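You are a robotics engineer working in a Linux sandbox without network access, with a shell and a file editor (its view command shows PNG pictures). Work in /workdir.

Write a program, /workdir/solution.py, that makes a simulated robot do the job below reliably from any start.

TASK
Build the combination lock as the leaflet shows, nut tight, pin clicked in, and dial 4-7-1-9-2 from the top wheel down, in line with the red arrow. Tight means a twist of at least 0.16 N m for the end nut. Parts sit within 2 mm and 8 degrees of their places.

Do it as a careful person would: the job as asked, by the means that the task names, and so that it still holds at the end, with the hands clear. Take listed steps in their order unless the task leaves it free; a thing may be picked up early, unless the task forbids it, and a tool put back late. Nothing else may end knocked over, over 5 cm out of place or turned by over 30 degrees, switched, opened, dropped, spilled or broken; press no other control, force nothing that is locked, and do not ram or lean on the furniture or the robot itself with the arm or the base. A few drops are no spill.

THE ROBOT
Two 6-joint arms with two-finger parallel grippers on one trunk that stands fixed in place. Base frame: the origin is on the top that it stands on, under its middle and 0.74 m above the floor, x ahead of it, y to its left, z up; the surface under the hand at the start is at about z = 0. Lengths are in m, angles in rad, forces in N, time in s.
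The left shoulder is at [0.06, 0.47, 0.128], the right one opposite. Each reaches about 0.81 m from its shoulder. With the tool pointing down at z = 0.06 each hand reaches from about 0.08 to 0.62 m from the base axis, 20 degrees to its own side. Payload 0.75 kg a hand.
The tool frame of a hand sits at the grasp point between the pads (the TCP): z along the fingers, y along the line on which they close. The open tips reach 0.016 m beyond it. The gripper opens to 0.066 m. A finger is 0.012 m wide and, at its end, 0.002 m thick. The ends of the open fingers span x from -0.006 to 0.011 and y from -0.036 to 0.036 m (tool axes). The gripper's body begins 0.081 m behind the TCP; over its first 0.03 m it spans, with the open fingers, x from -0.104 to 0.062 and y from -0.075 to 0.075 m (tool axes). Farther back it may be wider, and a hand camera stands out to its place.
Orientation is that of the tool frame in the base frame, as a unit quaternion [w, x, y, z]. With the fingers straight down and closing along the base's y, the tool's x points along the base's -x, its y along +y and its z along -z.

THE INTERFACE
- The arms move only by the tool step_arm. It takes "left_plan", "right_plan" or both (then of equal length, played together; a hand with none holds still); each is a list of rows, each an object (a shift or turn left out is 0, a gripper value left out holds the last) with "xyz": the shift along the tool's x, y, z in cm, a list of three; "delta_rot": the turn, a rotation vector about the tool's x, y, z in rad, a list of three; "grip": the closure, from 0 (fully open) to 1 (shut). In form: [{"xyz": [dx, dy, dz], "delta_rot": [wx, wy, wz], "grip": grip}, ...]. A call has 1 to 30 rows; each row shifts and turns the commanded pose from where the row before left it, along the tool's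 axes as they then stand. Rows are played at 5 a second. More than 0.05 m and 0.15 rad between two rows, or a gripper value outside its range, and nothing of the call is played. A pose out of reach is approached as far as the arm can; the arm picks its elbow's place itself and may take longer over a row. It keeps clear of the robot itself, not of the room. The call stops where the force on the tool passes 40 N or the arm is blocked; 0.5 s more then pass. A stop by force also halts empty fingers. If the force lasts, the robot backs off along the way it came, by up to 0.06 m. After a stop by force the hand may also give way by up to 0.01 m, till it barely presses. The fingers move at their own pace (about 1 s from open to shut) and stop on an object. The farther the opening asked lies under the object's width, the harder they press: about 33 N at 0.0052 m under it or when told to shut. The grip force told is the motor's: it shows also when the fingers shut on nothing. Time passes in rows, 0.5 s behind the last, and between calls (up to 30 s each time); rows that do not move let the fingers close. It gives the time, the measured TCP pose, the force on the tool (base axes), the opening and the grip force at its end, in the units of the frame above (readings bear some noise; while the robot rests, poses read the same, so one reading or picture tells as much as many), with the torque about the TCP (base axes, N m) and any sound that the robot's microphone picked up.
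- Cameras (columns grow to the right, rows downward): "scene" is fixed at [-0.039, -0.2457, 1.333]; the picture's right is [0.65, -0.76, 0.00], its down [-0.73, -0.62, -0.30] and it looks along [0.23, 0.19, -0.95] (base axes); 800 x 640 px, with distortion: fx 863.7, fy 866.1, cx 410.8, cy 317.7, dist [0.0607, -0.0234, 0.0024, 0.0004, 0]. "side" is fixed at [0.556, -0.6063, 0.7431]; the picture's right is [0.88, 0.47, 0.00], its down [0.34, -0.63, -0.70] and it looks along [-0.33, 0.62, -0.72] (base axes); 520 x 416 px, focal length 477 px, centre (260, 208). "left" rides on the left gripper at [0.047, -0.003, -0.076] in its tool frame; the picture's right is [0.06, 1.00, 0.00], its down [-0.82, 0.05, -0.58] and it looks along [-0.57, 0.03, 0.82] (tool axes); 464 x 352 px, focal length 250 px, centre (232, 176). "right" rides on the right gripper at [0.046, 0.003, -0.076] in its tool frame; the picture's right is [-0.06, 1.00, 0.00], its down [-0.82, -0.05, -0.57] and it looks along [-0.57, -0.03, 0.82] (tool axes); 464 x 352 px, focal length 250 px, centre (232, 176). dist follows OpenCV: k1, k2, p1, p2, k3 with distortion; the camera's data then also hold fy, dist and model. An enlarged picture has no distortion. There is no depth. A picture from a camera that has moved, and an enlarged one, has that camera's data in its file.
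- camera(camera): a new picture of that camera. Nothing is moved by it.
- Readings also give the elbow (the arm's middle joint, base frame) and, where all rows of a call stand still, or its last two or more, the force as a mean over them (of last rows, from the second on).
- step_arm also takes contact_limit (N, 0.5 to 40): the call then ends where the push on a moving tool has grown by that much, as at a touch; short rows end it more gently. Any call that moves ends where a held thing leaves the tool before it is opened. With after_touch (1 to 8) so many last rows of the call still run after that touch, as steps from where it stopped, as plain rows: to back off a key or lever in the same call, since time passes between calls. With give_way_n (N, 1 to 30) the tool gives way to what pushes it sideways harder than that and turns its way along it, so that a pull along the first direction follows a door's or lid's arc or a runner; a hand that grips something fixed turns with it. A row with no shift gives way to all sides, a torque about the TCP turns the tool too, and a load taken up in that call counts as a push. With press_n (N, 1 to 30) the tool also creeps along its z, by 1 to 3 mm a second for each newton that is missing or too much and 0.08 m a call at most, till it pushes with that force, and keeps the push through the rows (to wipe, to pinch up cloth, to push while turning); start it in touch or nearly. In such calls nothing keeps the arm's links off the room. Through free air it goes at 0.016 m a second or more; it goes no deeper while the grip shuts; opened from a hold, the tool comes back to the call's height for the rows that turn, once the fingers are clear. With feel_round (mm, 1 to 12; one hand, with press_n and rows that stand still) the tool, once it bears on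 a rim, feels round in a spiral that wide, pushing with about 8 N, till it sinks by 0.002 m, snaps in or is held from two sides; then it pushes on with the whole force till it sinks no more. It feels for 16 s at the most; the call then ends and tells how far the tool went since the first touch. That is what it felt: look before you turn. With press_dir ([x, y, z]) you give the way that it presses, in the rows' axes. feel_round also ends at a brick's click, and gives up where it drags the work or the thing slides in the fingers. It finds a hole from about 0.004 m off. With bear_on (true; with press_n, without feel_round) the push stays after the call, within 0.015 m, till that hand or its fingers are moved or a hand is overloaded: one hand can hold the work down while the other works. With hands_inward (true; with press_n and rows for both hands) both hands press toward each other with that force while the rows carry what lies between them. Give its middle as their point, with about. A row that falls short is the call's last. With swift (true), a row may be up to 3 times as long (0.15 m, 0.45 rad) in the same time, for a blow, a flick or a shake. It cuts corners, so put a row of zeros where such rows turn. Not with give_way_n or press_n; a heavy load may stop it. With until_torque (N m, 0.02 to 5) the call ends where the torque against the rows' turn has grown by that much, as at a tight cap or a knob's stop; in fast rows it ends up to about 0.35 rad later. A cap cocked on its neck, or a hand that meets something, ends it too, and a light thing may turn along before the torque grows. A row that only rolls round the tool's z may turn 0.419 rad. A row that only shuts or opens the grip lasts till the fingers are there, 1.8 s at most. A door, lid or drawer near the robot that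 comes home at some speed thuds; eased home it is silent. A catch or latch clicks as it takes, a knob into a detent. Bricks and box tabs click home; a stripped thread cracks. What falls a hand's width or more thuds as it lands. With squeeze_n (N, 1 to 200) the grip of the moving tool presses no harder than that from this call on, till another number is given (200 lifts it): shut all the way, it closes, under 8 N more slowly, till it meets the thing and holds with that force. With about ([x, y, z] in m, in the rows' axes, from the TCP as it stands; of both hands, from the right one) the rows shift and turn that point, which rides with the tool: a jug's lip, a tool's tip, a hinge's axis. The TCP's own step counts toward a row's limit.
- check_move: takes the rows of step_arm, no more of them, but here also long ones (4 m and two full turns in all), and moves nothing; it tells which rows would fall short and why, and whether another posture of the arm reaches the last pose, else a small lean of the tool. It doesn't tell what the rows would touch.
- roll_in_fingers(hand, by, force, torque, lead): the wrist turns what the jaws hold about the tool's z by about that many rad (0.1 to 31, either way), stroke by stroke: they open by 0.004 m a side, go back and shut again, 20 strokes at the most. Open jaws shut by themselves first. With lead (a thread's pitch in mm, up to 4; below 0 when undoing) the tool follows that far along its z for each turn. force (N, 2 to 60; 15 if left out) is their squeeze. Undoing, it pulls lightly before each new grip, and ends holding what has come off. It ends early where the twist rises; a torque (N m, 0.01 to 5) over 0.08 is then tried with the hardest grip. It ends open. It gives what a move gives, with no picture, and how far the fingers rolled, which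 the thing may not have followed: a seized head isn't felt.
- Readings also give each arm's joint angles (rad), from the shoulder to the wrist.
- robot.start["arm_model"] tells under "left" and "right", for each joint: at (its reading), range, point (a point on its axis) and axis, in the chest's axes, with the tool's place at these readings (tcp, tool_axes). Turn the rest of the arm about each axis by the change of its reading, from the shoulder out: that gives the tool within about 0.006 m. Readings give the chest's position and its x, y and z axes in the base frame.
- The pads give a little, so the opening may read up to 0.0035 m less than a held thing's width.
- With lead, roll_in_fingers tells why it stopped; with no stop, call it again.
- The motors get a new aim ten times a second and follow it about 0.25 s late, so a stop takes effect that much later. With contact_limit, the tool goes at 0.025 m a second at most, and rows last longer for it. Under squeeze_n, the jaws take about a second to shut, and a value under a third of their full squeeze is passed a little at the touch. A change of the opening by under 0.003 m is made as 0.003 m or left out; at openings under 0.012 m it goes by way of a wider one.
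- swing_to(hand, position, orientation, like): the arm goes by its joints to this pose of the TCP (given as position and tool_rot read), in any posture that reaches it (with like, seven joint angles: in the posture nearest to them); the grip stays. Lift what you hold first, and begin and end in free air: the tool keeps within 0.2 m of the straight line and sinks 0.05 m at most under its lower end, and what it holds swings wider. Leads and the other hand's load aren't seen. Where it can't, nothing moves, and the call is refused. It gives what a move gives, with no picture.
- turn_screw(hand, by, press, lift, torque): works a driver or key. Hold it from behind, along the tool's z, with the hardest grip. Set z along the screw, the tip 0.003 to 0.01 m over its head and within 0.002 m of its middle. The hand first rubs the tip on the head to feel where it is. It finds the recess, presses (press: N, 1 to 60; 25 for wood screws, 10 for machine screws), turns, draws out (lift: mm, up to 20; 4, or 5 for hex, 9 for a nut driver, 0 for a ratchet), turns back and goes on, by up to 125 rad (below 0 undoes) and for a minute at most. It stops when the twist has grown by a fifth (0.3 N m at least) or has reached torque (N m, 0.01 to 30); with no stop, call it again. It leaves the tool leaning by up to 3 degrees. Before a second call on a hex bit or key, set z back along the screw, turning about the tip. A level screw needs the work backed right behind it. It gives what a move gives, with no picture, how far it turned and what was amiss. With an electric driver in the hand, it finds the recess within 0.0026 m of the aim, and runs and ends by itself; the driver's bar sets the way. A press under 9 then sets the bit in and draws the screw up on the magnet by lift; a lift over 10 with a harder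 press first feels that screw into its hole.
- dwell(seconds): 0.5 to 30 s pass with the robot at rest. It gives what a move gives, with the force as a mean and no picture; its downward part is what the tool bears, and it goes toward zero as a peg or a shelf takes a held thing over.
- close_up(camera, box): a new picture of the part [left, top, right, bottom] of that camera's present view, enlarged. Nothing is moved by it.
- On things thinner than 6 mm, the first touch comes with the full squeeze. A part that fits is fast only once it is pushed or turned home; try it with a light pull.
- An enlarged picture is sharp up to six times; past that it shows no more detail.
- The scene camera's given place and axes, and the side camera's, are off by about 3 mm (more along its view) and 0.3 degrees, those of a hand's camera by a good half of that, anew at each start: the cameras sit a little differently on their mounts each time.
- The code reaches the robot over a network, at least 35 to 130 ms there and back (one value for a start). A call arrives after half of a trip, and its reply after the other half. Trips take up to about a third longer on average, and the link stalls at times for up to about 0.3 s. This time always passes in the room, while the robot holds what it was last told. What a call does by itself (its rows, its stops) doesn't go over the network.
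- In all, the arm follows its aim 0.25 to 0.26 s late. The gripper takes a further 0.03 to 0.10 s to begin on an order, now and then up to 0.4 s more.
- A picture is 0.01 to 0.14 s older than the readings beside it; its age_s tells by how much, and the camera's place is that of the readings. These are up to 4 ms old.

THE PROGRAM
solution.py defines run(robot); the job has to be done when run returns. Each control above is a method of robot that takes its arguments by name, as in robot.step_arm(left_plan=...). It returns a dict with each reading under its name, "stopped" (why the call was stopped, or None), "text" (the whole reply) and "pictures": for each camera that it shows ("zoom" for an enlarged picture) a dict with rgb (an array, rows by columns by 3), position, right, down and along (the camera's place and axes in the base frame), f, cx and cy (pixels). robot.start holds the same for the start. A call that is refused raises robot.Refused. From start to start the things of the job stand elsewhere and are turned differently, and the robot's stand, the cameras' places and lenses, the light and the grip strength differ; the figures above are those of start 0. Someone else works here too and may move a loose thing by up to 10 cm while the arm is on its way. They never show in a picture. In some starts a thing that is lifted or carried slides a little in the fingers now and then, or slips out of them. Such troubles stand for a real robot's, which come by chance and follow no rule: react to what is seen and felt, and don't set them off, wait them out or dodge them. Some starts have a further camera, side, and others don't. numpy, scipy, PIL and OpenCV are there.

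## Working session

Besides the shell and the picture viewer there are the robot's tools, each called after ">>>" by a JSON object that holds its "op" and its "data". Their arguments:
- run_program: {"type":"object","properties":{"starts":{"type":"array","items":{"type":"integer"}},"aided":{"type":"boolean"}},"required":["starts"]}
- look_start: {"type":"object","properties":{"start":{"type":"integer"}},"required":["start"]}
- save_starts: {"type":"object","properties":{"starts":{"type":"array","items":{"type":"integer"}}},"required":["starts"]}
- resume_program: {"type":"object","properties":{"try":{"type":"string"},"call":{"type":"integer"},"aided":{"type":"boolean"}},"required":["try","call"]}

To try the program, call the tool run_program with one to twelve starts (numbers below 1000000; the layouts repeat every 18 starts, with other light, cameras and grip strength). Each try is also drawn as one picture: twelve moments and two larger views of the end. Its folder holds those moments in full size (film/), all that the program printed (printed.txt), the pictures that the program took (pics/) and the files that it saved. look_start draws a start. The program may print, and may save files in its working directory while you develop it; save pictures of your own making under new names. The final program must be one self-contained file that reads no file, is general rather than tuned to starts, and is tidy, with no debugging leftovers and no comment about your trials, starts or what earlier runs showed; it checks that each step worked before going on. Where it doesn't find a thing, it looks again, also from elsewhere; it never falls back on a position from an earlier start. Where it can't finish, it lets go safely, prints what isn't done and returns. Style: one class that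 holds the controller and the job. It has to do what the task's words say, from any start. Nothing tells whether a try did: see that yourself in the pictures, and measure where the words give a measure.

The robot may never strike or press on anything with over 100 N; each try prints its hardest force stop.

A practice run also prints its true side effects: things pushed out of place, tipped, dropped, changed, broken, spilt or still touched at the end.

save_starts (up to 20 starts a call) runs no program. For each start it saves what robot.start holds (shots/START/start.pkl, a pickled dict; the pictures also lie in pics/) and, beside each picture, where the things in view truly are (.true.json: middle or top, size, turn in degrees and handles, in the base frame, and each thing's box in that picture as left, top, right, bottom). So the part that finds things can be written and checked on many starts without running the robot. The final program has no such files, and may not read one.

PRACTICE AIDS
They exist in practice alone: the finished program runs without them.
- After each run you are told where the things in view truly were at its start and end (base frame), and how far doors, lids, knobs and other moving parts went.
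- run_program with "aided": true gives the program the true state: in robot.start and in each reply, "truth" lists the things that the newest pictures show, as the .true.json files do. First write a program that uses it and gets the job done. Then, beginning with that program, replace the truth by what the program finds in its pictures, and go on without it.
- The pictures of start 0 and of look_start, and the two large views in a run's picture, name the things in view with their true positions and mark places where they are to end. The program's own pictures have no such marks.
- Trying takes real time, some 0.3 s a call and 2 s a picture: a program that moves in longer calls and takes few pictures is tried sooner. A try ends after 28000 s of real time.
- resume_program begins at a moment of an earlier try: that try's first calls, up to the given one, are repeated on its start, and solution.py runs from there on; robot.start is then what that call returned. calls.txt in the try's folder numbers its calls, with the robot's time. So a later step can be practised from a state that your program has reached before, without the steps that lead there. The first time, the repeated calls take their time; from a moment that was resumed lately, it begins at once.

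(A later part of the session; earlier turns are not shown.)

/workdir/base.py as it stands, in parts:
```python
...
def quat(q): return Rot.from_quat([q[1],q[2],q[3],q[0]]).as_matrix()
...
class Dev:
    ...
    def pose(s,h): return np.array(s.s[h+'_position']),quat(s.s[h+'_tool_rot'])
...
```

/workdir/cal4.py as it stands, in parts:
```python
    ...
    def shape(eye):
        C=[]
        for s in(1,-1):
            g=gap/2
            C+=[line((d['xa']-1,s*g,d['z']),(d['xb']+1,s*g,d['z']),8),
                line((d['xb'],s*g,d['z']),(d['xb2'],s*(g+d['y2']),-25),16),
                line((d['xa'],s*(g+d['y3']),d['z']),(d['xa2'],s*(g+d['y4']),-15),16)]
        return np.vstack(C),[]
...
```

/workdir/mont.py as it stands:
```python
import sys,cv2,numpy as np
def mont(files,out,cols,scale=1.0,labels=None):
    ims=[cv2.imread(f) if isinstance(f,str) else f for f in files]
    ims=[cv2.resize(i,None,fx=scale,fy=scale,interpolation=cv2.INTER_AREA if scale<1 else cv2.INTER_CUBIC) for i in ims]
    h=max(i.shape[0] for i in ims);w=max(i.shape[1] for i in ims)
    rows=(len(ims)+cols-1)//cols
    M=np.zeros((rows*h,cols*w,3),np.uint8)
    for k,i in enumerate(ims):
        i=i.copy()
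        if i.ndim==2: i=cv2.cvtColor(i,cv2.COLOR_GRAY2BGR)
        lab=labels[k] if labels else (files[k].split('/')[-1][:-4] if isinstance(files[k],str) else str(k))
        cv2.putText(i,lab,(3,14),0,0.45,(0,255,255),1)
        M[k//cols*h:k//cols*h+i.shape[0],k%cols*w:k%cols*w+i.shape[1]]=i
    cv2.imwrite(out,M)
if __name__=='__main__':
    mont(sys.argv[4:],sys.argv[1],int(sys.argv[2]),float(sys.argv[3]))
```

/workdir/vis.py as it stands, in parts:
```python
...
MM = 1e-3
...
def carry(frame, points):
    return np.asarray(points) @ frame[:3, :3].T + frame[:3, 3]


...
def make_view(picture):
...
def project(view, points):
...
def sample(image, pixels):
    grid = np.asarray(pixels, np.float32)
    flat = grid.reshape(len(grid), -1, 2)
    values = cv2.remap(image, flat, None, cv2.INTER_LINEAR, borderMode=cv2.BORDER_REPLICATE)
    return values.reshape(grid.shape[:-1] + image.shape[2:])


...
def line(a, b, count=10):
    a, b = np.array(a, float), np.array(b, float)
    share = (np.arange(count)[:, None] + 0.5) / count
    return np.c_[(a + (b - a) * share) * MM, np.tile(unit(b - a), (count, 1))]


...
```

```bash
cd /workdir; grep -v -E '^(left|right|chest)' runs/007*/out.txt | cut -c1-420; cat > an2.py <<'EOF'
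from dbg import *
from base import quat
L=pickle.load(open(glob.glob('runs/007*/log.pkl')[0],'rb'));ims=[]
for i,e in enumerate(L):
    if e[0]=='pic':
        s=L[i-1][3];T=pose(s['right_position'],quat(s['right_tool_rot']));v=make_view(e[3]);a=0 if len(ims) else 1
        g=np.mgrid[-160:161:.5,-260:41:.5].astype(float);P=np.zeros(g.shape[1:]+(3,));P[...,a]=g[0];P[...,2]=g[1]
        im=sample(v.rgb,project(v,carry(T,P*MM)))[...,::-1];im=(255*(im/255.)**.55).astype(np.uint8)
        for k in range(0,641,40): cv2.line(im,(0,k),(602,k),(0,0,255) if k==320 else (0,160,0),1);cv2.putText(im,str(k//2-160),(0,k-2),0,.4,(255,0,0))
        for k in range(0,602,40): cv2.line(im,(k,0),(k,641),(0,0,255) if k==520 else (0,160,0),1);cv2.putText(im,str(k//2-260),(k+2,636),0,.35,(255,0,0))
        ims.append(im)
mont(ims,'v/a.png',3,1)
EOF
python3 an2.py
```

```text
hor [ 0.3578 -0.0998  0.3047] cmd [ 0.36 -0.1   0.3 ] [-0.7, 0.6, 4.2] {'stopped': None, 'time': 8.9}
hor [ 0.3585 -0.0999  0.3027] cmd [ 0.36 -0.1   0.3 ] [-0.4, 1.7, 0.5] {'stopped': None, 'time': 12.4}
above [ 0.2043 -0.1487  0.0569] cmd [ 0.2  -0.15  0.05] [1.3, 0.8, 2.7] {'stopped': None, 'time': 22.2}
touch [ 0.2033 -0.147   0.0168] cmd [ 0.2  -0.15 -0.01] [-1.7, 0.9, 2.5] {'stopped': "stopped in row 12 (right hand): the force on the tool changed by as much as was asked; the commanded pose now lies on the row's line, as far along as the tool got", 'time': 25.1, 'stopped in row 12 (right hand)': "the force on the tool changed by as much as was asked; the commanded pose now lies on the row's line, as far along as th
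time: 25.1
stopped in row 12 (right hand): the force on the tool changed by as much as was asked; the commanded pose now lies on the row's line, as far along as the tool got
still [ 0.2033 -0.147   0.0168] cmd [ 0.2  -0.15 -0.01] [-0.1, -0.6, 1.3] {'stopped': None, 'time': 25.9}
still [ 0.2033 -0.147   0.0168] cmd [ 0.2  -0.15 -0.01] [0.0, -1.3, 1.8] {'stopped': None, 'time': 26.7}
up30 [ 0.2013 -0.1517  0.0371] cmd [ 0.2  -0.15  0.02] [-0.2, -1.8, -4.7] {'stopped': None, 'time': 27.4}
dn10 [ 0.2032 -0.1478  0.0374] cmd [ 0.2013 -0.1517  0.0271] [-1.4, -2.2, 2.4] {'stopped': None, 'time': 28.2}
dn10 [ 0.2042 -0.1451  0.0292] cmd [ 0.2013 -0.1517  0.0171] [0.7, 0.9, 3.5] {'stopped': None, 'time': 29.0}
dn10 [ 0.2043 -0.1449  0.0201] cmd [ 0.2013 -0.1517  0.0071] [0.0, 1.3, 2.1] {'stopped': None, 'time': 29.8}
dn10 [ 0.2042 -0.1448  0.0166] cmd [ 0.2013 -0.1517 -0.0029] [-1.5, -2.8, 20.6] {'stopped': None, 'time': 30.5}
dn10 [ 0.2024 -0.1431  0.0168] cmd [ 0.2013 -0.1517 -0.0129] [-0.7, -0.4, -0.8] {'stopped': 'stopped in row 1 (right hand): the force on the tool passed its limit at 48 N (the readings are from after the stop); the commanded pose is now the measured one', 'time': 31.6, 'stops so far': '1, the hardest at 48 N', 'stopped in row 1 (right hand)': 'the force on the tool passed its limit at 48 N (the readings are from afte
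up [ 0.2001 -0.151   0.1729] cmd [ 0.2  -0.15  0.15] [-0.7, -0.5, -4.2] {'stopped': None, 'time': 33.3, 'stops so far': '1, the hardest at 48 N'}
[0.1, -0.03, 0.15] 0 every row is in reach ['stopped', 'text', 'every row is in reach', 'pictures']
[0.08, -0.02, 0.016] 0 every row is in reach ['stopped', 'text', 'every row is in reach', 'pictures']
[0.08, -0.02, 0.016] 0.5 every row is in reach ['stopped', 'text', 'every row is in reach', 'pictures']
[0.08, -0.02, 0.016] 1.57 right hand would fall short: row 2 (row 2: the arm would meet the robot's body; short by 0.007 m and 0.0 rad; no clear posture reaches the last pose from here; it does with the tool turned by [-0.192, 0.192, 0.0] rad about the base axes) ['stopped', 'text', 'right hand would fall short', 'pictures']
[0.12, 0.02, 0.1] 0 every row is in reach ['stopped', 'text', 'every row is in reach', 'pictures']
[0.12, 0.02, 0.1] 1.57 every row is in reach ['stopped', 'text', 'every row is in reach', 'pictures']
[-0.01, -0.15, 0.016] 1.57 every row is in reach ['stopped', 'text', 'every row is in reach', 'pictures']
[0.5, 0.1, 0.1] 0 right hand would fall short: row 1, 2 (row 1: the arm is stretched; short by 0.193 m and 0.436 rad; no clear posture reaches the last pose from here) ['stopped', 'text', 'right hand would fall short', 'pictures']
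[0.18, -0.37, 0.016] 0 every row is in reach ['stopped', 'text', 'every row is in reach', 'pictures']
far [ 0.3524 -0.019   0.2155] cmd [0.45 0.06 0.2 ] [-4.8, -6.0, -3.0] {'stopped': None, 'time': 36.1, 'stops so far': '1, the hardest at 48 N'}
time: 36.1
stops so far: 1, the hardest at 48 N
```

View /workdir/v/a.png

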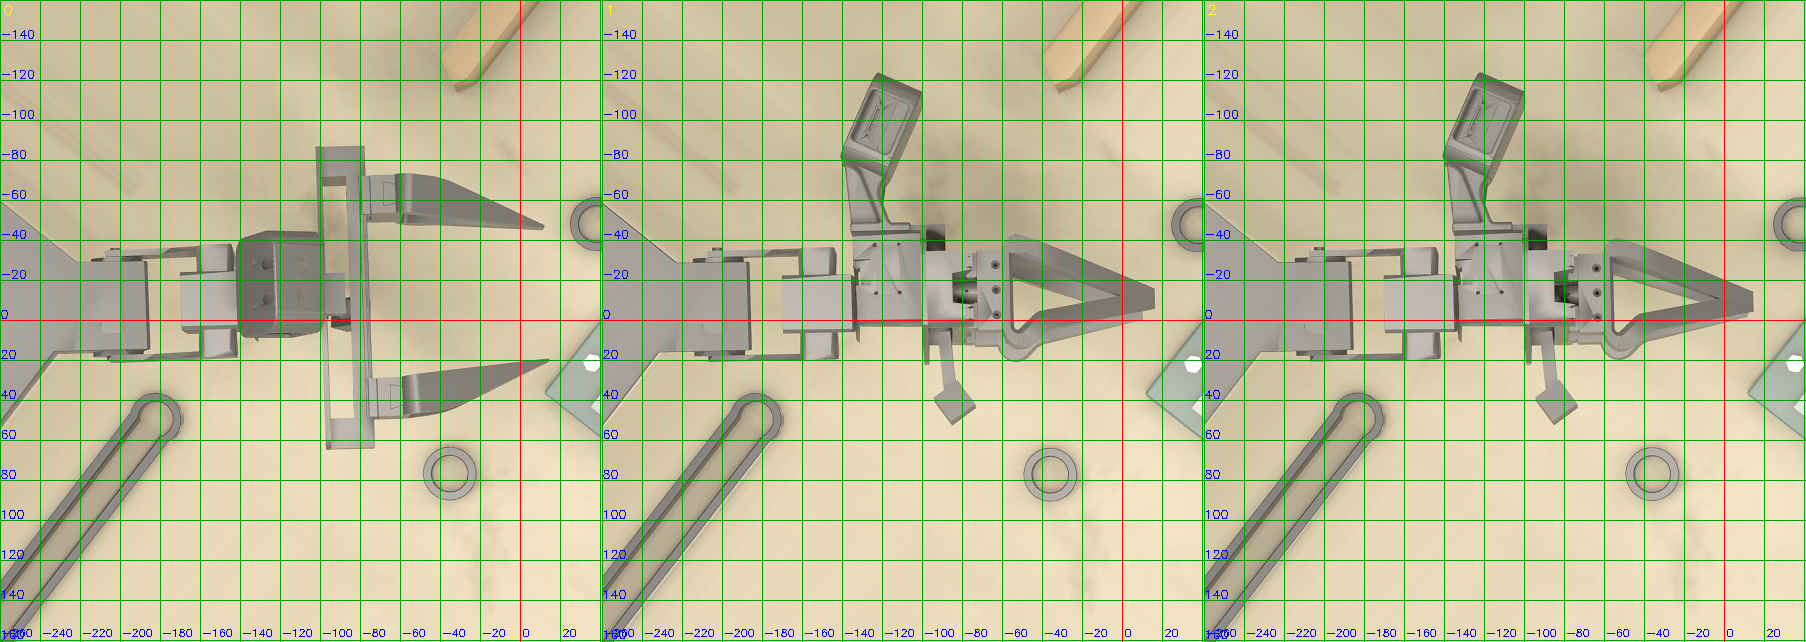

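```bash
cd /workdir && ls -la && cat vis.py
```

```text
total 104
drwxr-xr-x  7 agent agent  4096 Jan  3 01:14 .
drwxr-xr-x 22 root  root   4096 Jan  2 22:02 ..
-rw-r--r--  1 agent agent   561 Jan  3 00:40 an1.py
-rw-r--r--  1 agent agent   834 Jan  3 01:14 an2.py
-rw-r--r--  1 agent agent  3228 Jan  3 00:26 base.py
-rw-r--r--  1 agent agent  2075 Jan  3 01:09 cal1.py
-rw-r--r--  1 agent agent  2356 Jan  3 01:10 cal2.py
-rw-r--r--  1 agent agent  1178 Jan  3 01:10 cal3.py
-rw-r--r--  1 agent agent  3053 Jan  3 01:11 cal4.py
-rw-r--r--  1 agent agent  2045 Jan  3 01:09 dbg.py
-rw-r--r--  1 agent agent   740 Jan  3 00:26 e2.py
-rw-r--r--  1 agent agent  1430 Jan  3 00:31 e3.py
-rw-r--r--  1 agent agent  1322 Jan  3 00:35 e4.py
-rw-r--r--  1 agent agent  1880 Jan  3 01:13 e5.py
-rw-r--r--  1 agent agent   869 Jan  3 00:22 mont.py
drwxr-xr-x  2 agent agent  4096 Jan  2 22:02 pics
-rw-r--r--  1 agent agent  1268 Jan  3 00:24 pnp0.py
drwxr-xr-x  8 agent agent  4096 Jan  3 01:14 runs
drwxr-xr-x 20 agent agent  4096 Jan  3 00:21 shots
-rw-r--r--  1 agent agent  5108 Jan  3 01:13 solution.py
drwxr-xr-x  3 agent agent  4096 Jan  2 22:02 start0
drwxr-xr-x  2 agent agent  4096 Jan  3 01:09 v
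-rw-r--r--  1 agent agent 11498 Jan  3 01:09 vis.py
import cv2
import numpy as np
from types import SimpleNamespace as Record
from scipy.spatial.transform import Rotation

MM = 1e-3
X_AXIS, Y_AXIS, Z_AXIS = np.eye(3)


# ---------------------------------------------------------------- poses (4 x 4 matrices)

def turn(vector):
    return cv2.Rodrigues(np.asarray(vector, float))[0]


def turn_vector(matrix):
    return Rotation.from_matrix(matrix).as_rotvec()


def pose(position=(0, 0, 0), axes=None):
    result = np.eye(4)
    result[:3, 3] = position
    if axes is not None:
        result[:3, :3] = axes
    return result


def upright(position, yaw=0.0):
    return pose(position, turn([0, 0, yaw]))


def invert(frame):
    return pose(-frame[:3, :3].T @ frame[:3, 3], frame[:3, :3].T)


def carry(frame, points):
    return np.asarray(points) @ frame[:3, :3].T + frame[:3, 3]


def nudge(frame, step):
    """Shifts a frame and turns it about its own origin, both along the parent's axes."""
    return pose(frame[:3, 3] + step[:3], turn(step[3:]) @ frame[:3, :3])


def offset(goal, frame):
    """The nudge that takes frame to goal."""
    return np.r_[goal[:3, 3] - frame[:3, 3], turn_vector(goal[:3, :3] @ frame[:3, :3].T)]


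def yaw_of(frame):
    return np.arctan2(frame[1, 0] - frame[0, 1], frame[0, 0] + frame[1, 1])


def wrap(angle, period=2 * np.pi):
    return (angle + period / 2) % period - period / 2


def unit(vectors):
    return vectors / (np.linalg.norm(vectors, axis=-1, keepdims=True) + 1e-12)


# ---------------------------------------------------------------- pictures

def make_view(picture):
    axes = np.array([picture["right"], picture["down"], picture["along"]], float).T
    rgb = np.asarray(picture["rgb"])
    return Record(rgb=rgb, frame=pose(picture["position"], Rotation.from_matrix(axes).as_matrix()),
                  focal=np.array([picture["f"], picture.get("fy", picture["f"])], float),
                  centre=np.array([picture["cx"], picture["cy"]], float) - 0.5,
                  dist=picture.get("dist"), size=np.array(rgb.shape[1::-1]),
                  tone=cv2.GaussianBlur(np.sqrt(rgb.astype(np.float32) + 4), (0, 0), 0.8),
                  free=np.ones(rgb.shape[:2], np.uint8))


def project(view, points):
    local = (np.asarray(points) - view.frame[:3, 3]) @ view.frame[:3, :3]
    xy = local[..., :2] / np.maximum(local[..., 2:], 1e-3)
    if view.dist is not None:
        k1, k2, p1, p2, k3 = view.dist
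        x, y = xy[..., 0], xy[..., 1]
        rr = np.minimum(x * x + y * y, 1.0)
        gain = 1 + rr * (k1 + rr * (k2 + rr * k3))
        xy = np.stack([x * gain + 2 * p1 * x * y + p2 * (rr + 2 * x * x),
                       y * gain + p1 * (rr + 2 * y * y) + 2 * p2 * x * y], -1)
    return xy * view.focal + view.centre


def sample(image, pixels):
    grid = np.asarray(pixels, np.float32)
    flat = grid.reshape(len(grid), -1, 2)
    values = cv2.remap(image, flat, None, cv2.INTER_LINEAR, borderMode=cv2.BORDER_REPLICATE)
    return values.reshape(grid.shape[:-1] + image.shape[2:])


def in_sight(view, pixels, margin=2):
    inside = np.all((pixels > margin) & (pixels < view.size - 1 - margin), axis=-1)
    cells = np.clip(np.round(pixels).astype(int), 0, view.size - 1)
    return inside & (view.free[cells[..., 1], cells[..., 0]] > 0)


# ---------------------------------------------------------------- edge models
# A shape has curves (rows of point and tangent) and solids that hide them; sizes are given in mm.

def circle(radius, z, count=48, start=0.0, end=2 * np.pi):
    angle = start + (np.arange(count) + 0.5) * (end - start) / count
    c, s, zero = np.cos(angle), np.sin(angle), np.zeros(count)
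    return np.c_[radius * c * MM, radius * s * MM, zero + z * MM, -s, c, zero]


def line(a, b, count=10):
    a, b = np.array(a, float), np.array(b, float)
    share = (np.arange(count)[:, None] + 0.5) / count
    return np.c_[(a + (b - a) * share) * MM, np.tile(unit(b - a), (count, 1))]


def rectangle(half_x, half_y, z, count=10):
    corners = [(half_x, half_y, z), (-half_x, half_y, z), (-half_x, -half_y, z), (half_x, -half_y, z)]
    return np.vstack([line(corners[i - 1], corners[i], count) for i in range(4)])


def double_d(radius, half_flat, z, count=14):
    """Outline of a round with flats that face +x and -x."""
    y, angle = np.sqrt(radius ** 2 - half_flat ** 2) - 0.7, np.arccos(half_flat / radius) + 0.1
    return np.vstack([line((half_flat, -y, z), (half_flat, y, z), count),
                      line((-half_flat, -y, z), (-half_flat, y, z), count),
                      circle(radius, z, count, angle, np.pi - angle),
                      circle(radius, z, count, -angle, angle - np.pi)])


def flanks(eye, radius, z0, z1, count=6):
    """The two outline edges of an upright cylinder seen from eye."""
    bearing, distance = np.arctan2(eye[1], eye[0]), np.hypot(eye[0], eye[1]) / MM
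    if distance < 1.3 * radius:
        return np.zeros((0, 6))
    half = np.arccos(radius / distance)
    spots = [(radius * np.cos(a), radius * np.sin(a)) for a in (bearing - half, bearing + half)]
    return np.vstack([line((*xy, z0), (*xy, z1), count) for xy in spots])


def tube(inner, outer, z0, z1):
    def holds(x, y, z):
        rr = x * x + y * y
        return (rr >= inner ** 2) & (rr < outer ** 2) & (z > z0) & (z < z1)
    return holds


def block(half_x, half_y, z0, z1):
    return lambda x, y, z: (abs(x) < half_x) & (abs(y) < half_y) & (z > z0) & (z < z1)


RAY_STEPS = np.r_[np.geomspace(0.5, 12, 14), np.arange(15, 125, 4)]


def unhidden(curves, solids, eye):
    rays = curves[:, None, :3] / MM + unit(eye - curves[:, :3])[:, None] * RAY_STEPS[:, None]
    hidden = np.zeros(len(curves), bool)
    for solid in solids:
        hidden |= solid(rays[..., 0], rays[..., 1], rays[..., 2]).any(1)
    return ~hidden


def outline(view, shape, frame):
    """A shape's visible edge points: where they lie on it, their pixels and their normals."""
    eye = carry(invert(frame), view.frame[:3, 3])
    curves, solids = shape(eye)
    curves = curves[unhidden(curves, solids, eye)]
    pixels = project(view, carry(frame, curves[:, :3]))
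    along = unit(project(view, carry(frame, curves[:, :3] + 1e-4 * curves[:, 3:])) - pixels)
    return curves[:, :3], pixels, along[:, ::-1] * [1, -1]


def find_edges(view, pixels, normals, width):
    """The nearest strong edge along each normal: its offset in pixels and its strength."""
    steps = np.arange(-width - 1, width + 1.01, 0.5)
    grid = (pixels[:, None, None] + normals[:, None, None] * steps[:, None, None]
            + (normals[:, ::-1] * [1, -1])[:, None, None] * np.array([-1.5, 0, 1.5])[:, None])
    profile = sample(view.tone, grid).mean(2)
    slope = np.linalg.norm(profile[:, 2:] - profile[:, :-2], axis=2)
    before, here, after = slope[:, :-2], slope[:, 1:-1], slope[:, 2:]
    peaks = np.where((here >= before) & (here > after), here, 0)
    best = np.argmax(np.sqrt(peaks) * np.exp(-0.5 * (steps[2:-2] / width) ** 2), 1)
    rows = np.arange(len(pixels))
    a, b, c = before[rows, best], here[rows, best], after[rows, best]
    shift = np.clip(0.5 * (a - c) / np.minimum(a - 2 * b + c, -1e-6), -0.5, 0.5)
    return steps[2:-2][best] + 0.5 * shift, peaks[rows, best]


def pixel_jacobian(view, points, origin, normals):
    """Change of each edge's offset, in pixels, with a nudge about origin."""
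    local = (points - view.frame[:3, 3]) @ view.frame[:3, :3]
    scaled = normals * view.focal / local[:, 2:]
    pull = np.c_[scaled, -np.sum(scaled * local[:, :2], 1) / local[:, 2]] @ view.frame[:3, :3].T
    return np.c_[pull, np.cross(points - origin, pull)]


def fit_shape(views, shape, start, spread, prior=None, widths=(7, 5, 4, 3, 2.5, 2, 2)):
    """Fits a shape's pose to the edges in views; spread is the prior's deviation or covariance."""
    prior = start if prior is None else prior
    spread = np.asarray(spread, float)
    stiffness = np.diag(spread ** -2) if spread.ndim == 1 else np.linalg.inv(spread)
    frame = start
    for width in widths:
        rows, misses, weights = [np.zeros((0, 6))], [[]], [[]]
        for view in views:
            points, pixels, normals = outline(view, shape, frame)
            seen = in_sight(view, pixels)
            if seen.any():
                miss, strength = find_edges(view, pixels[seen], normals[seen], width)
                rows.append(pixel_jacobian(view, carry(frame, points[seen]), frame[:3, 3], normals[seen]))
                misses.append(miss)
                weights.append(np.clip((strength - 0.1) / 0.3, 0, 1))
        rows, misses, weights = np.vstack(rows), np.concatenate(misses), np.concatenate(weights)
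        step, pull = np.zeros(6), offset(prior, frame)
        for _ in range(4):
            trust = weights / (1 + ((misses - rows @ step) / (0.3 * width)) ** 2) ** 2
            information = rows.T @ (rows * trust[:, None]) + stiffness
            step = np.linalg.solve(information, rows.T @ (trust * misses) + stiffness @ pull)
        frame = nudge(frame, step)
    agree = weights * (abs(misses - rows @ step) < 1.2)
    return Record(frame=frame, covariance=np.linalg.inv(information), count=len(misses),
                  support=agree.sum() / max(len(misses), 20))


def edge_field(view, shrink):
    """Edge strength across each of twelve directions, in a picture made smaller by shrink."""
    small = cv2.resize(view.tone, None, fx=1 / shrink, fy=1 / shrink, interpolation=cv2.INTER_AREA)
    free = cv2.resize(view.free, small.shape[1::-1], interpolation=cv2.INTER_NEAREST)
    gx, gy = (cv2.Sobel(small, cv2.CV_32F, *order, scale=1 / 8) for order in ((1, 0), (0, 1)))
    xx, xy, yy = (gx * gx).sum(2), (gx * gy).sum(2), (gy * gy).sum(2)
    strength = np.sqrt(xx + yy)
    direction = np.arctan2(2 * xy, xx - yy)
    level = strength ** 2 / (strength ** 2 + 0.25 ** 2) * free
    return [cv2.GaussianBlur(level * (np.exp(5 * (np.cos(direction - np.pi * k / 6) - 1)) - 0.18),
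                             (0, 0), 0.8).astype(np.float32) for k in range(12)]


def search_shape(view, shape, frames, reach, shrink=2):
    """Slides each candidate pose across the picture by up to reach (m); returns the best and its score."""
    field = edge_field(view, shrink)
    depth = carry(invert(view.frame), frames[0][:3, 3])[2]
    span = int(np.clip(reach / depth * view.focal[0] / shrink, 2, 120))
    padded = [np.pad(layer, 2 * span + 1) for layer in field]
    best_score, best = -1.0, frames[0]
    for frame in frames:
        _, pixels, normals = outline(view, shape, frame)
        cells = np.round((pixels + 0.5) / shrink - 0.5).astype(int) + span + 1
        layers = np.round(np.arctan2(normals[:, 1], normals[:, 0]) / (np.pi / 12)).astype(int) % 12
        usable = np.all((cells >= 0) & (cells < np.array(padded[0].shape[::-1]) - 2 * span), 1)
        total = np.zeros((2 * span + 1,) * 2, np.float32)
        for (x, y), layer in zip(cells[usable], layers[usable]):
            total += padded[layer][y:y + 2 * span + 1, x:x + 2 * span + 1]
        y, x = np.unravel_index(total.argmax(), total.shape)
        score = total[y, x] / max(len(cells), 1)
        if score > best_score:
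            local = carry(invert(view.frame), frame[:3, 3])
            shift = np.r_[(np.array([x, y]) - span) * shrink / view.focal * local[2], 0]
            swing = view.frame[:3, :3] @ np.cross(unit(local), unit(local + shift))
            best_score, best = score, nudge(frame, np.r_[view.frame[:3, :3] @ shift, swing])
    return best, best_score
```

```bash
cd /workdir && cat base.py && cat cal1.py && cat cal2.py
```

```text
import numpy as np,time,pickle
from scipy.spatial.transform import Rotation as Rot
np.set_printoptions(precision=4,suppress=True,linewidth=200)
J6=[0,1,3,4,5,6]
def rv(v): return Rot.from_rotvec(v).as_matrix()
def logm(R): return Rot.from_matrix(R).as_rotvec()
def quat(q): return Rot.from_quat([q[1],q[2],q[3],q[0]]).as_matrix()
DOWN=np.diag([-1.,1,-1])
def down(yaw=0,pitch=0): return rv([0,0,yaw])@DOWN@rv([0,pitch,0])
class Kin:
    def __init__(s,m,chest):
        s.at=np.array(m['at'])[J6];s.pt=np.array(m['point'])[J6]+chest;a=np.array(m['axis'])[J6];s.ax=a/np.linalg.norm(a,axis=1)[:,None]
        s.p=np.array(m['tcp'])+chest;s.R=Rot.from_matrix(np.array(m['tool_axes']).T).as_matrix();s.rng=np.array(m['range'])[J6]
    def fk(s,q):
        R=np.eye(3);t=np.zeros(3);P=[];A=[]
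        for i in range(6):
            P.append(R@s.pt[i]+t);A.append(R@s.ax[i])
            Q=rv(s.ax[i]*(q[i]-s.at[i]));t=t+R@(s.pt[i]-Q@s.pt[i]);R=R@Q
        p=R@s.p+t;P=np.array(P);A=np.array(A)
        return p,R@s.R,np.vstack([np.cross(A,p-P).T,A.T])
    def ik(s,p,R,q):
        q=np.array(q,float)
        for _ in range(60):
            p1,R1,J=s.fk(q);e=np.r_[p-p1,logm(R@R1.T)]
            if np.abs(e).max()<1e-7: break
            d=np.linalg.solve(J.T@J+1e-7*np.eye(6),J.T@e);q+=d*min(1,0.3/np.abs(d).max())
        return q
class Dev:
    def __init__(s,robot):
        s.r=robot;s.s=robot.start;s.log=[]
        s.kin={h:Kin(s.s['arm_model'][h],np.array([0,0,.128])) for h in('left','right')}
        s.cmd={h:s.pose(h) for h in s.kin}
    def pose(s,h): return np.array(s.s[h+'_position']),quat(s.s[h+'_tool_rot'])
    def q(s,h):
        return s.kin[h].ik(*s.pose(h),np.array(s.s[h+'_joint angles'])[J6])
    def play(s,h,poses,grip=None,**kw):
        p,R=s.cmd[h];rows=[]
        for p2,R2 in poses:
            rows.append({'xyz':(R.T@(p2-p)*100).tolist(),'delta_rot':logm(R.T@R2).tolist()});p,R=p2,R2
            if grip is not None: rows[-1]['grip']=grip
        for i in range(0,len(rows),30):
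            s.s=s.r.step_arm(**{h+'_plan':rows[i:i+30]},**kw)
            if s.s['stopped']: print('STOP',s.s['stopped']);break
        s.cmd[h]=(p,R)
        s.log.append(('move',h,s.cmd[h],{k:v for k,v in s.s.items() if k not in('pictures','text')}))
    def move(s,h,p,R=None,step=0.03,astep=0.12,**kw):
        p0,R0=s.cmd[h];p=np.array(p,float);R=R0 if R is None else R;w=logm(R0.T@R)
        n=int(max(1,np.ceil(np.linalg.norm(p-p0)/step),np.ceil(np.linalg.norm(w)/astep)))
        s.play(h,[(p0+(p-p0)*k/n,R0@rv(w*k/n)) for k in range(1,n+1)],**kw)
    def pic(s,cam,box=None,tag=''):
        r=s.r.camera(camera=cam) if box is None else s.r.close_up(camera=cam,box=[float(b) for b in box])
        p=list(r['pictures'].values())[0]
        s.log.append(('pic',cam,tag,p,r.get('truth')));return p
    def zoom(s,cam,X,z,tag=''):
        p,R=s.pose(cam);c=p+R@[0.0465,0,-0.076];sg=1 if cam=='left' else -1
        C=R@np.array([[.06*sg,1,0],[-.82,.05*sg,-.575],[-.57,.03*sg,.82]]).T
        v=(np.array(X)-c)@C;u=v[:2]/v[2]*250+[232,176];hw=np.array([232,176])/z
        u=np.clip(u,hw,np.array([464,352])-hw)
        return s.pic(cam,np.r_[u-hw,u+hw],tag)
    def save(s): pickle.dump(s.log,open('log.pkl','wb'))
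from dbg import *
L=pickle.load(open('runs/005_start0/log.pkl','rb'))
P=[e for e in L if e[0]=='pic']
def slab(eye,hx,hy,z1,b,count=16):
    out=[]
    for n,h,t,l in((X_AXIS,hx,Y_AXIS,hy),(-X_AXIS,hx,Y_AXIS,hy),(Y_AXIS,hy,X_AXIS,hx),(-Y_AXIS,hy,X_AXIS,hx)):
        near=eye@n/MM>h
        c=n*(h-b)+Z_AXIS*(b if near else z1-b);d=eye/MM-c;m=unit(n*d[2]-Z_AXIS*(d@n));c=c+b*m
        out.append(line(c-t*(l-4),c+t*(l-4),count))
    return np.vstack(out)
def mk(d):
    def shape(eye):
        C=[slab(eye,d['px'],d['py'],d['pz'],d['pb']),rectangle(d['s'],d['s'],d['sz']),circle(d['br'],d['bz'],32),circle(d['hr'],d['tz'],24),circle(d['tr'],d['tz']-d['tc'],24),
           flanks(eye,d['sr'],46,96,12),flanks(eye,d['thr'],105,113,4),double_d(d['sr'],d['sf'],d['bz'],6),double_d(d['sr'],d['sf'],d['shz'],6),
           line((-d['ax'],-d['aw'],d['az0']),(-d['ax'],0,d['az1']),6),line((-d['ax'],d['aw'],d['az0']),(-d['ax'],0,d['az1']),6),line((-d['ax'],-d['aw'],d['az0']),(-d['ax'],d['aw'],d['az0']),6)]
        S=[block(d['s']-.3,d['s']-.3,0,d['sz']-.1),tube(0,d['br']-.3,0,d['bz']-.1),lambda x,y,z:tube(0,d['sr']-.3,0,d['shz']-.1)(x,y,z)&(abs(x)<d['sf']-.3),tube(0,d['tr']-.3,0,d['tz']-d['tc']-.1)]
        return np.vstack(C),S
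    return shape
d=dict(px=34,py=52,pz=8,pb=1.5,s=23.5,sz=22,br=17,bz=42,hr=3.6,tz=115,tr=5.5,tc=0.6,sr=8,thr=5.7,sf=6,shz=99,ax=20,aw=5,az0=28,az1=41)
if __name__=='__main__':
    obs=[];ims=[]
    for e in [e for e in P if e[2]=='lock'][:29]:
        v=make_view(e[3]);F0=upright([0.368,-0.03,0])
        F,sc=search_shape(v,mk(d),[nudge(F0,np.r_[0,0,z,0,0,a]) for a in(0,.03,.06,-.03) for z in(0,-.007,.007)],0.03,3)
        f=fit_shape([v],mk(d),F,[.01]*3+[.08]*3,widths=(10,8,7,5,4,3))
        print('%.2f %.2f'%(sc,f.support),offset(f.frame,F0)*[1e3,1e3,1e3,57.3,57.3,57.3]);obs.append([v,f.frame])
    for k in range(3): calibrate(obs,mk,d,[k for k in d if k not in('tz',)])
    pickle.dump((d,[o[1] for o in obs]),open('v/lockcal.pkl','wb'))
    mont([draw(v,[(mk(d),F)],2,640) for v,F in [obs[k] for k in(0,3,8,10,17,18)]],'v/a.png',3,1)
from dbg import *
L=pickle.load(open('runs/005_start0/log.pkl','rb'))
P=[e for e in L if e[0]=='pic']
sel=[e for e in P if e[2] not in('full','lock')]
def ring(d):
    def shape(eye):
        return np.vstack([circle(d['ro'],d['h'],48),circle(d['rb'],d['zb'],48),circle(d['ri'],d['zi'],36),circle(d['rib'],d['zib'],36)]),[tube(d['ri']+.2,d['ro']-.2,.3,d['h']-.3)]
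    return shape
def hub(d):
    def shape(eye):
        r,f=d['dr'],d['df']
        return np.vstack([circle(15,d['fz'],48),circle(d['sr'],d['h'],40),double_d(r,f,d['zi'],12)]),[lambda x,y,z:tube(0,d['sr']-.2,0,d['h']-.3)(x,y,z)&((abs(x)>f+.3)|(x*x+y*y>(r+.3)**2))]
    return shape
ims=[]
T={0:(.358,-.168),3:(.294,-.036),6:(.286,-.255),9:(.259,-.339),15:(.323,.162),18:(.322,.243),21:(.479,.088),24:(.293,.079)}
Y={3:-96,18:-57}
for name,ks,mk,d,free in(('wheel',[1,6,9,11,24,25,26],ring,dict(ro=17,h=8.2,rb=17,zb=.4,ri=11.3,zi=8,rib=11.3,zib=.4),['h','ri','rb','rib','zi']),
   ('collar',[21,22,23],ring,dict(ro=17,h=7.6,rb=17,zb=.4,ri=8.5,zi=7.5,rib=8.5,zib=.4),['h','ri','rib','zi']),
   ('nut',[15,16,17],ring,dict(ro=14.5,h=10,rb=14.8,zb=.4,ri=6,zi=10,rib=6,zib=.4),['ri','rib','zib']),
   ('hub',[3,4,5,18,19,20],hub,dict(fz=2,sr=11,h=10.7,dr=8.5,df=6.5,zi=10.6),['sr','h','dr','df','zi'])):
    obs=[]
    for k in ks:
        v=make_view(sel[k][3]);F0=upright([*T[k//3*3],0])
        F,sc=search_shape(v,mk(d),[nudge(F0,np.r_[0,0,z,0,0,a]) for a in(np.arange(12)*np.pi/12 if name=='hub' else [0]) for z in(0,-.007,.007)],0.02,2)
        f=fit_shape([v],mk(d),F,[.01]*3+[.08,.08,.2]);obs.append([v,f.frame])
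    for k in range(2): calibrate(obs,mk,d,free)
    for k,(v,F) in zip(ks,obs):
        f=fit_shape([v],mk(d),F,[.01]*3+[.08,.08,.2]);s=np.sqrt(np.diag(f.covariance))*[1e3,1e3,1e3,57.3,57.3,57.3]
        print(name,k,'%.2f'%f.support,(offset(f.frame,upright([*T[k//3*3],0]))*[1e3,1e3,1e3,57.3,57.3,57.3]).round(1),s.round(2),Y.get(k//3*3))
    ims+=[draw(v,[(mk(d),F)],2,440) for v,F in (obs[0],obs[-1])]
mont(ims,'v/a.png',4,1)
# camera mount in the tool frame
from base import quat
for h in('left','right'):
    A=[]
    for i,e in enumerate(L):
        if e[0]=='pic' and e[1]==h and e[2]=='full':
            s=L[i-1][3];A.append(invert(pose(s[h+'_position'],quat(s[h+'_tool_rot'])))@make_view(e[3]).frame)
    print(h,np.mean(A,0).round(4).tolist(),np.std(A,0).max(0))
```

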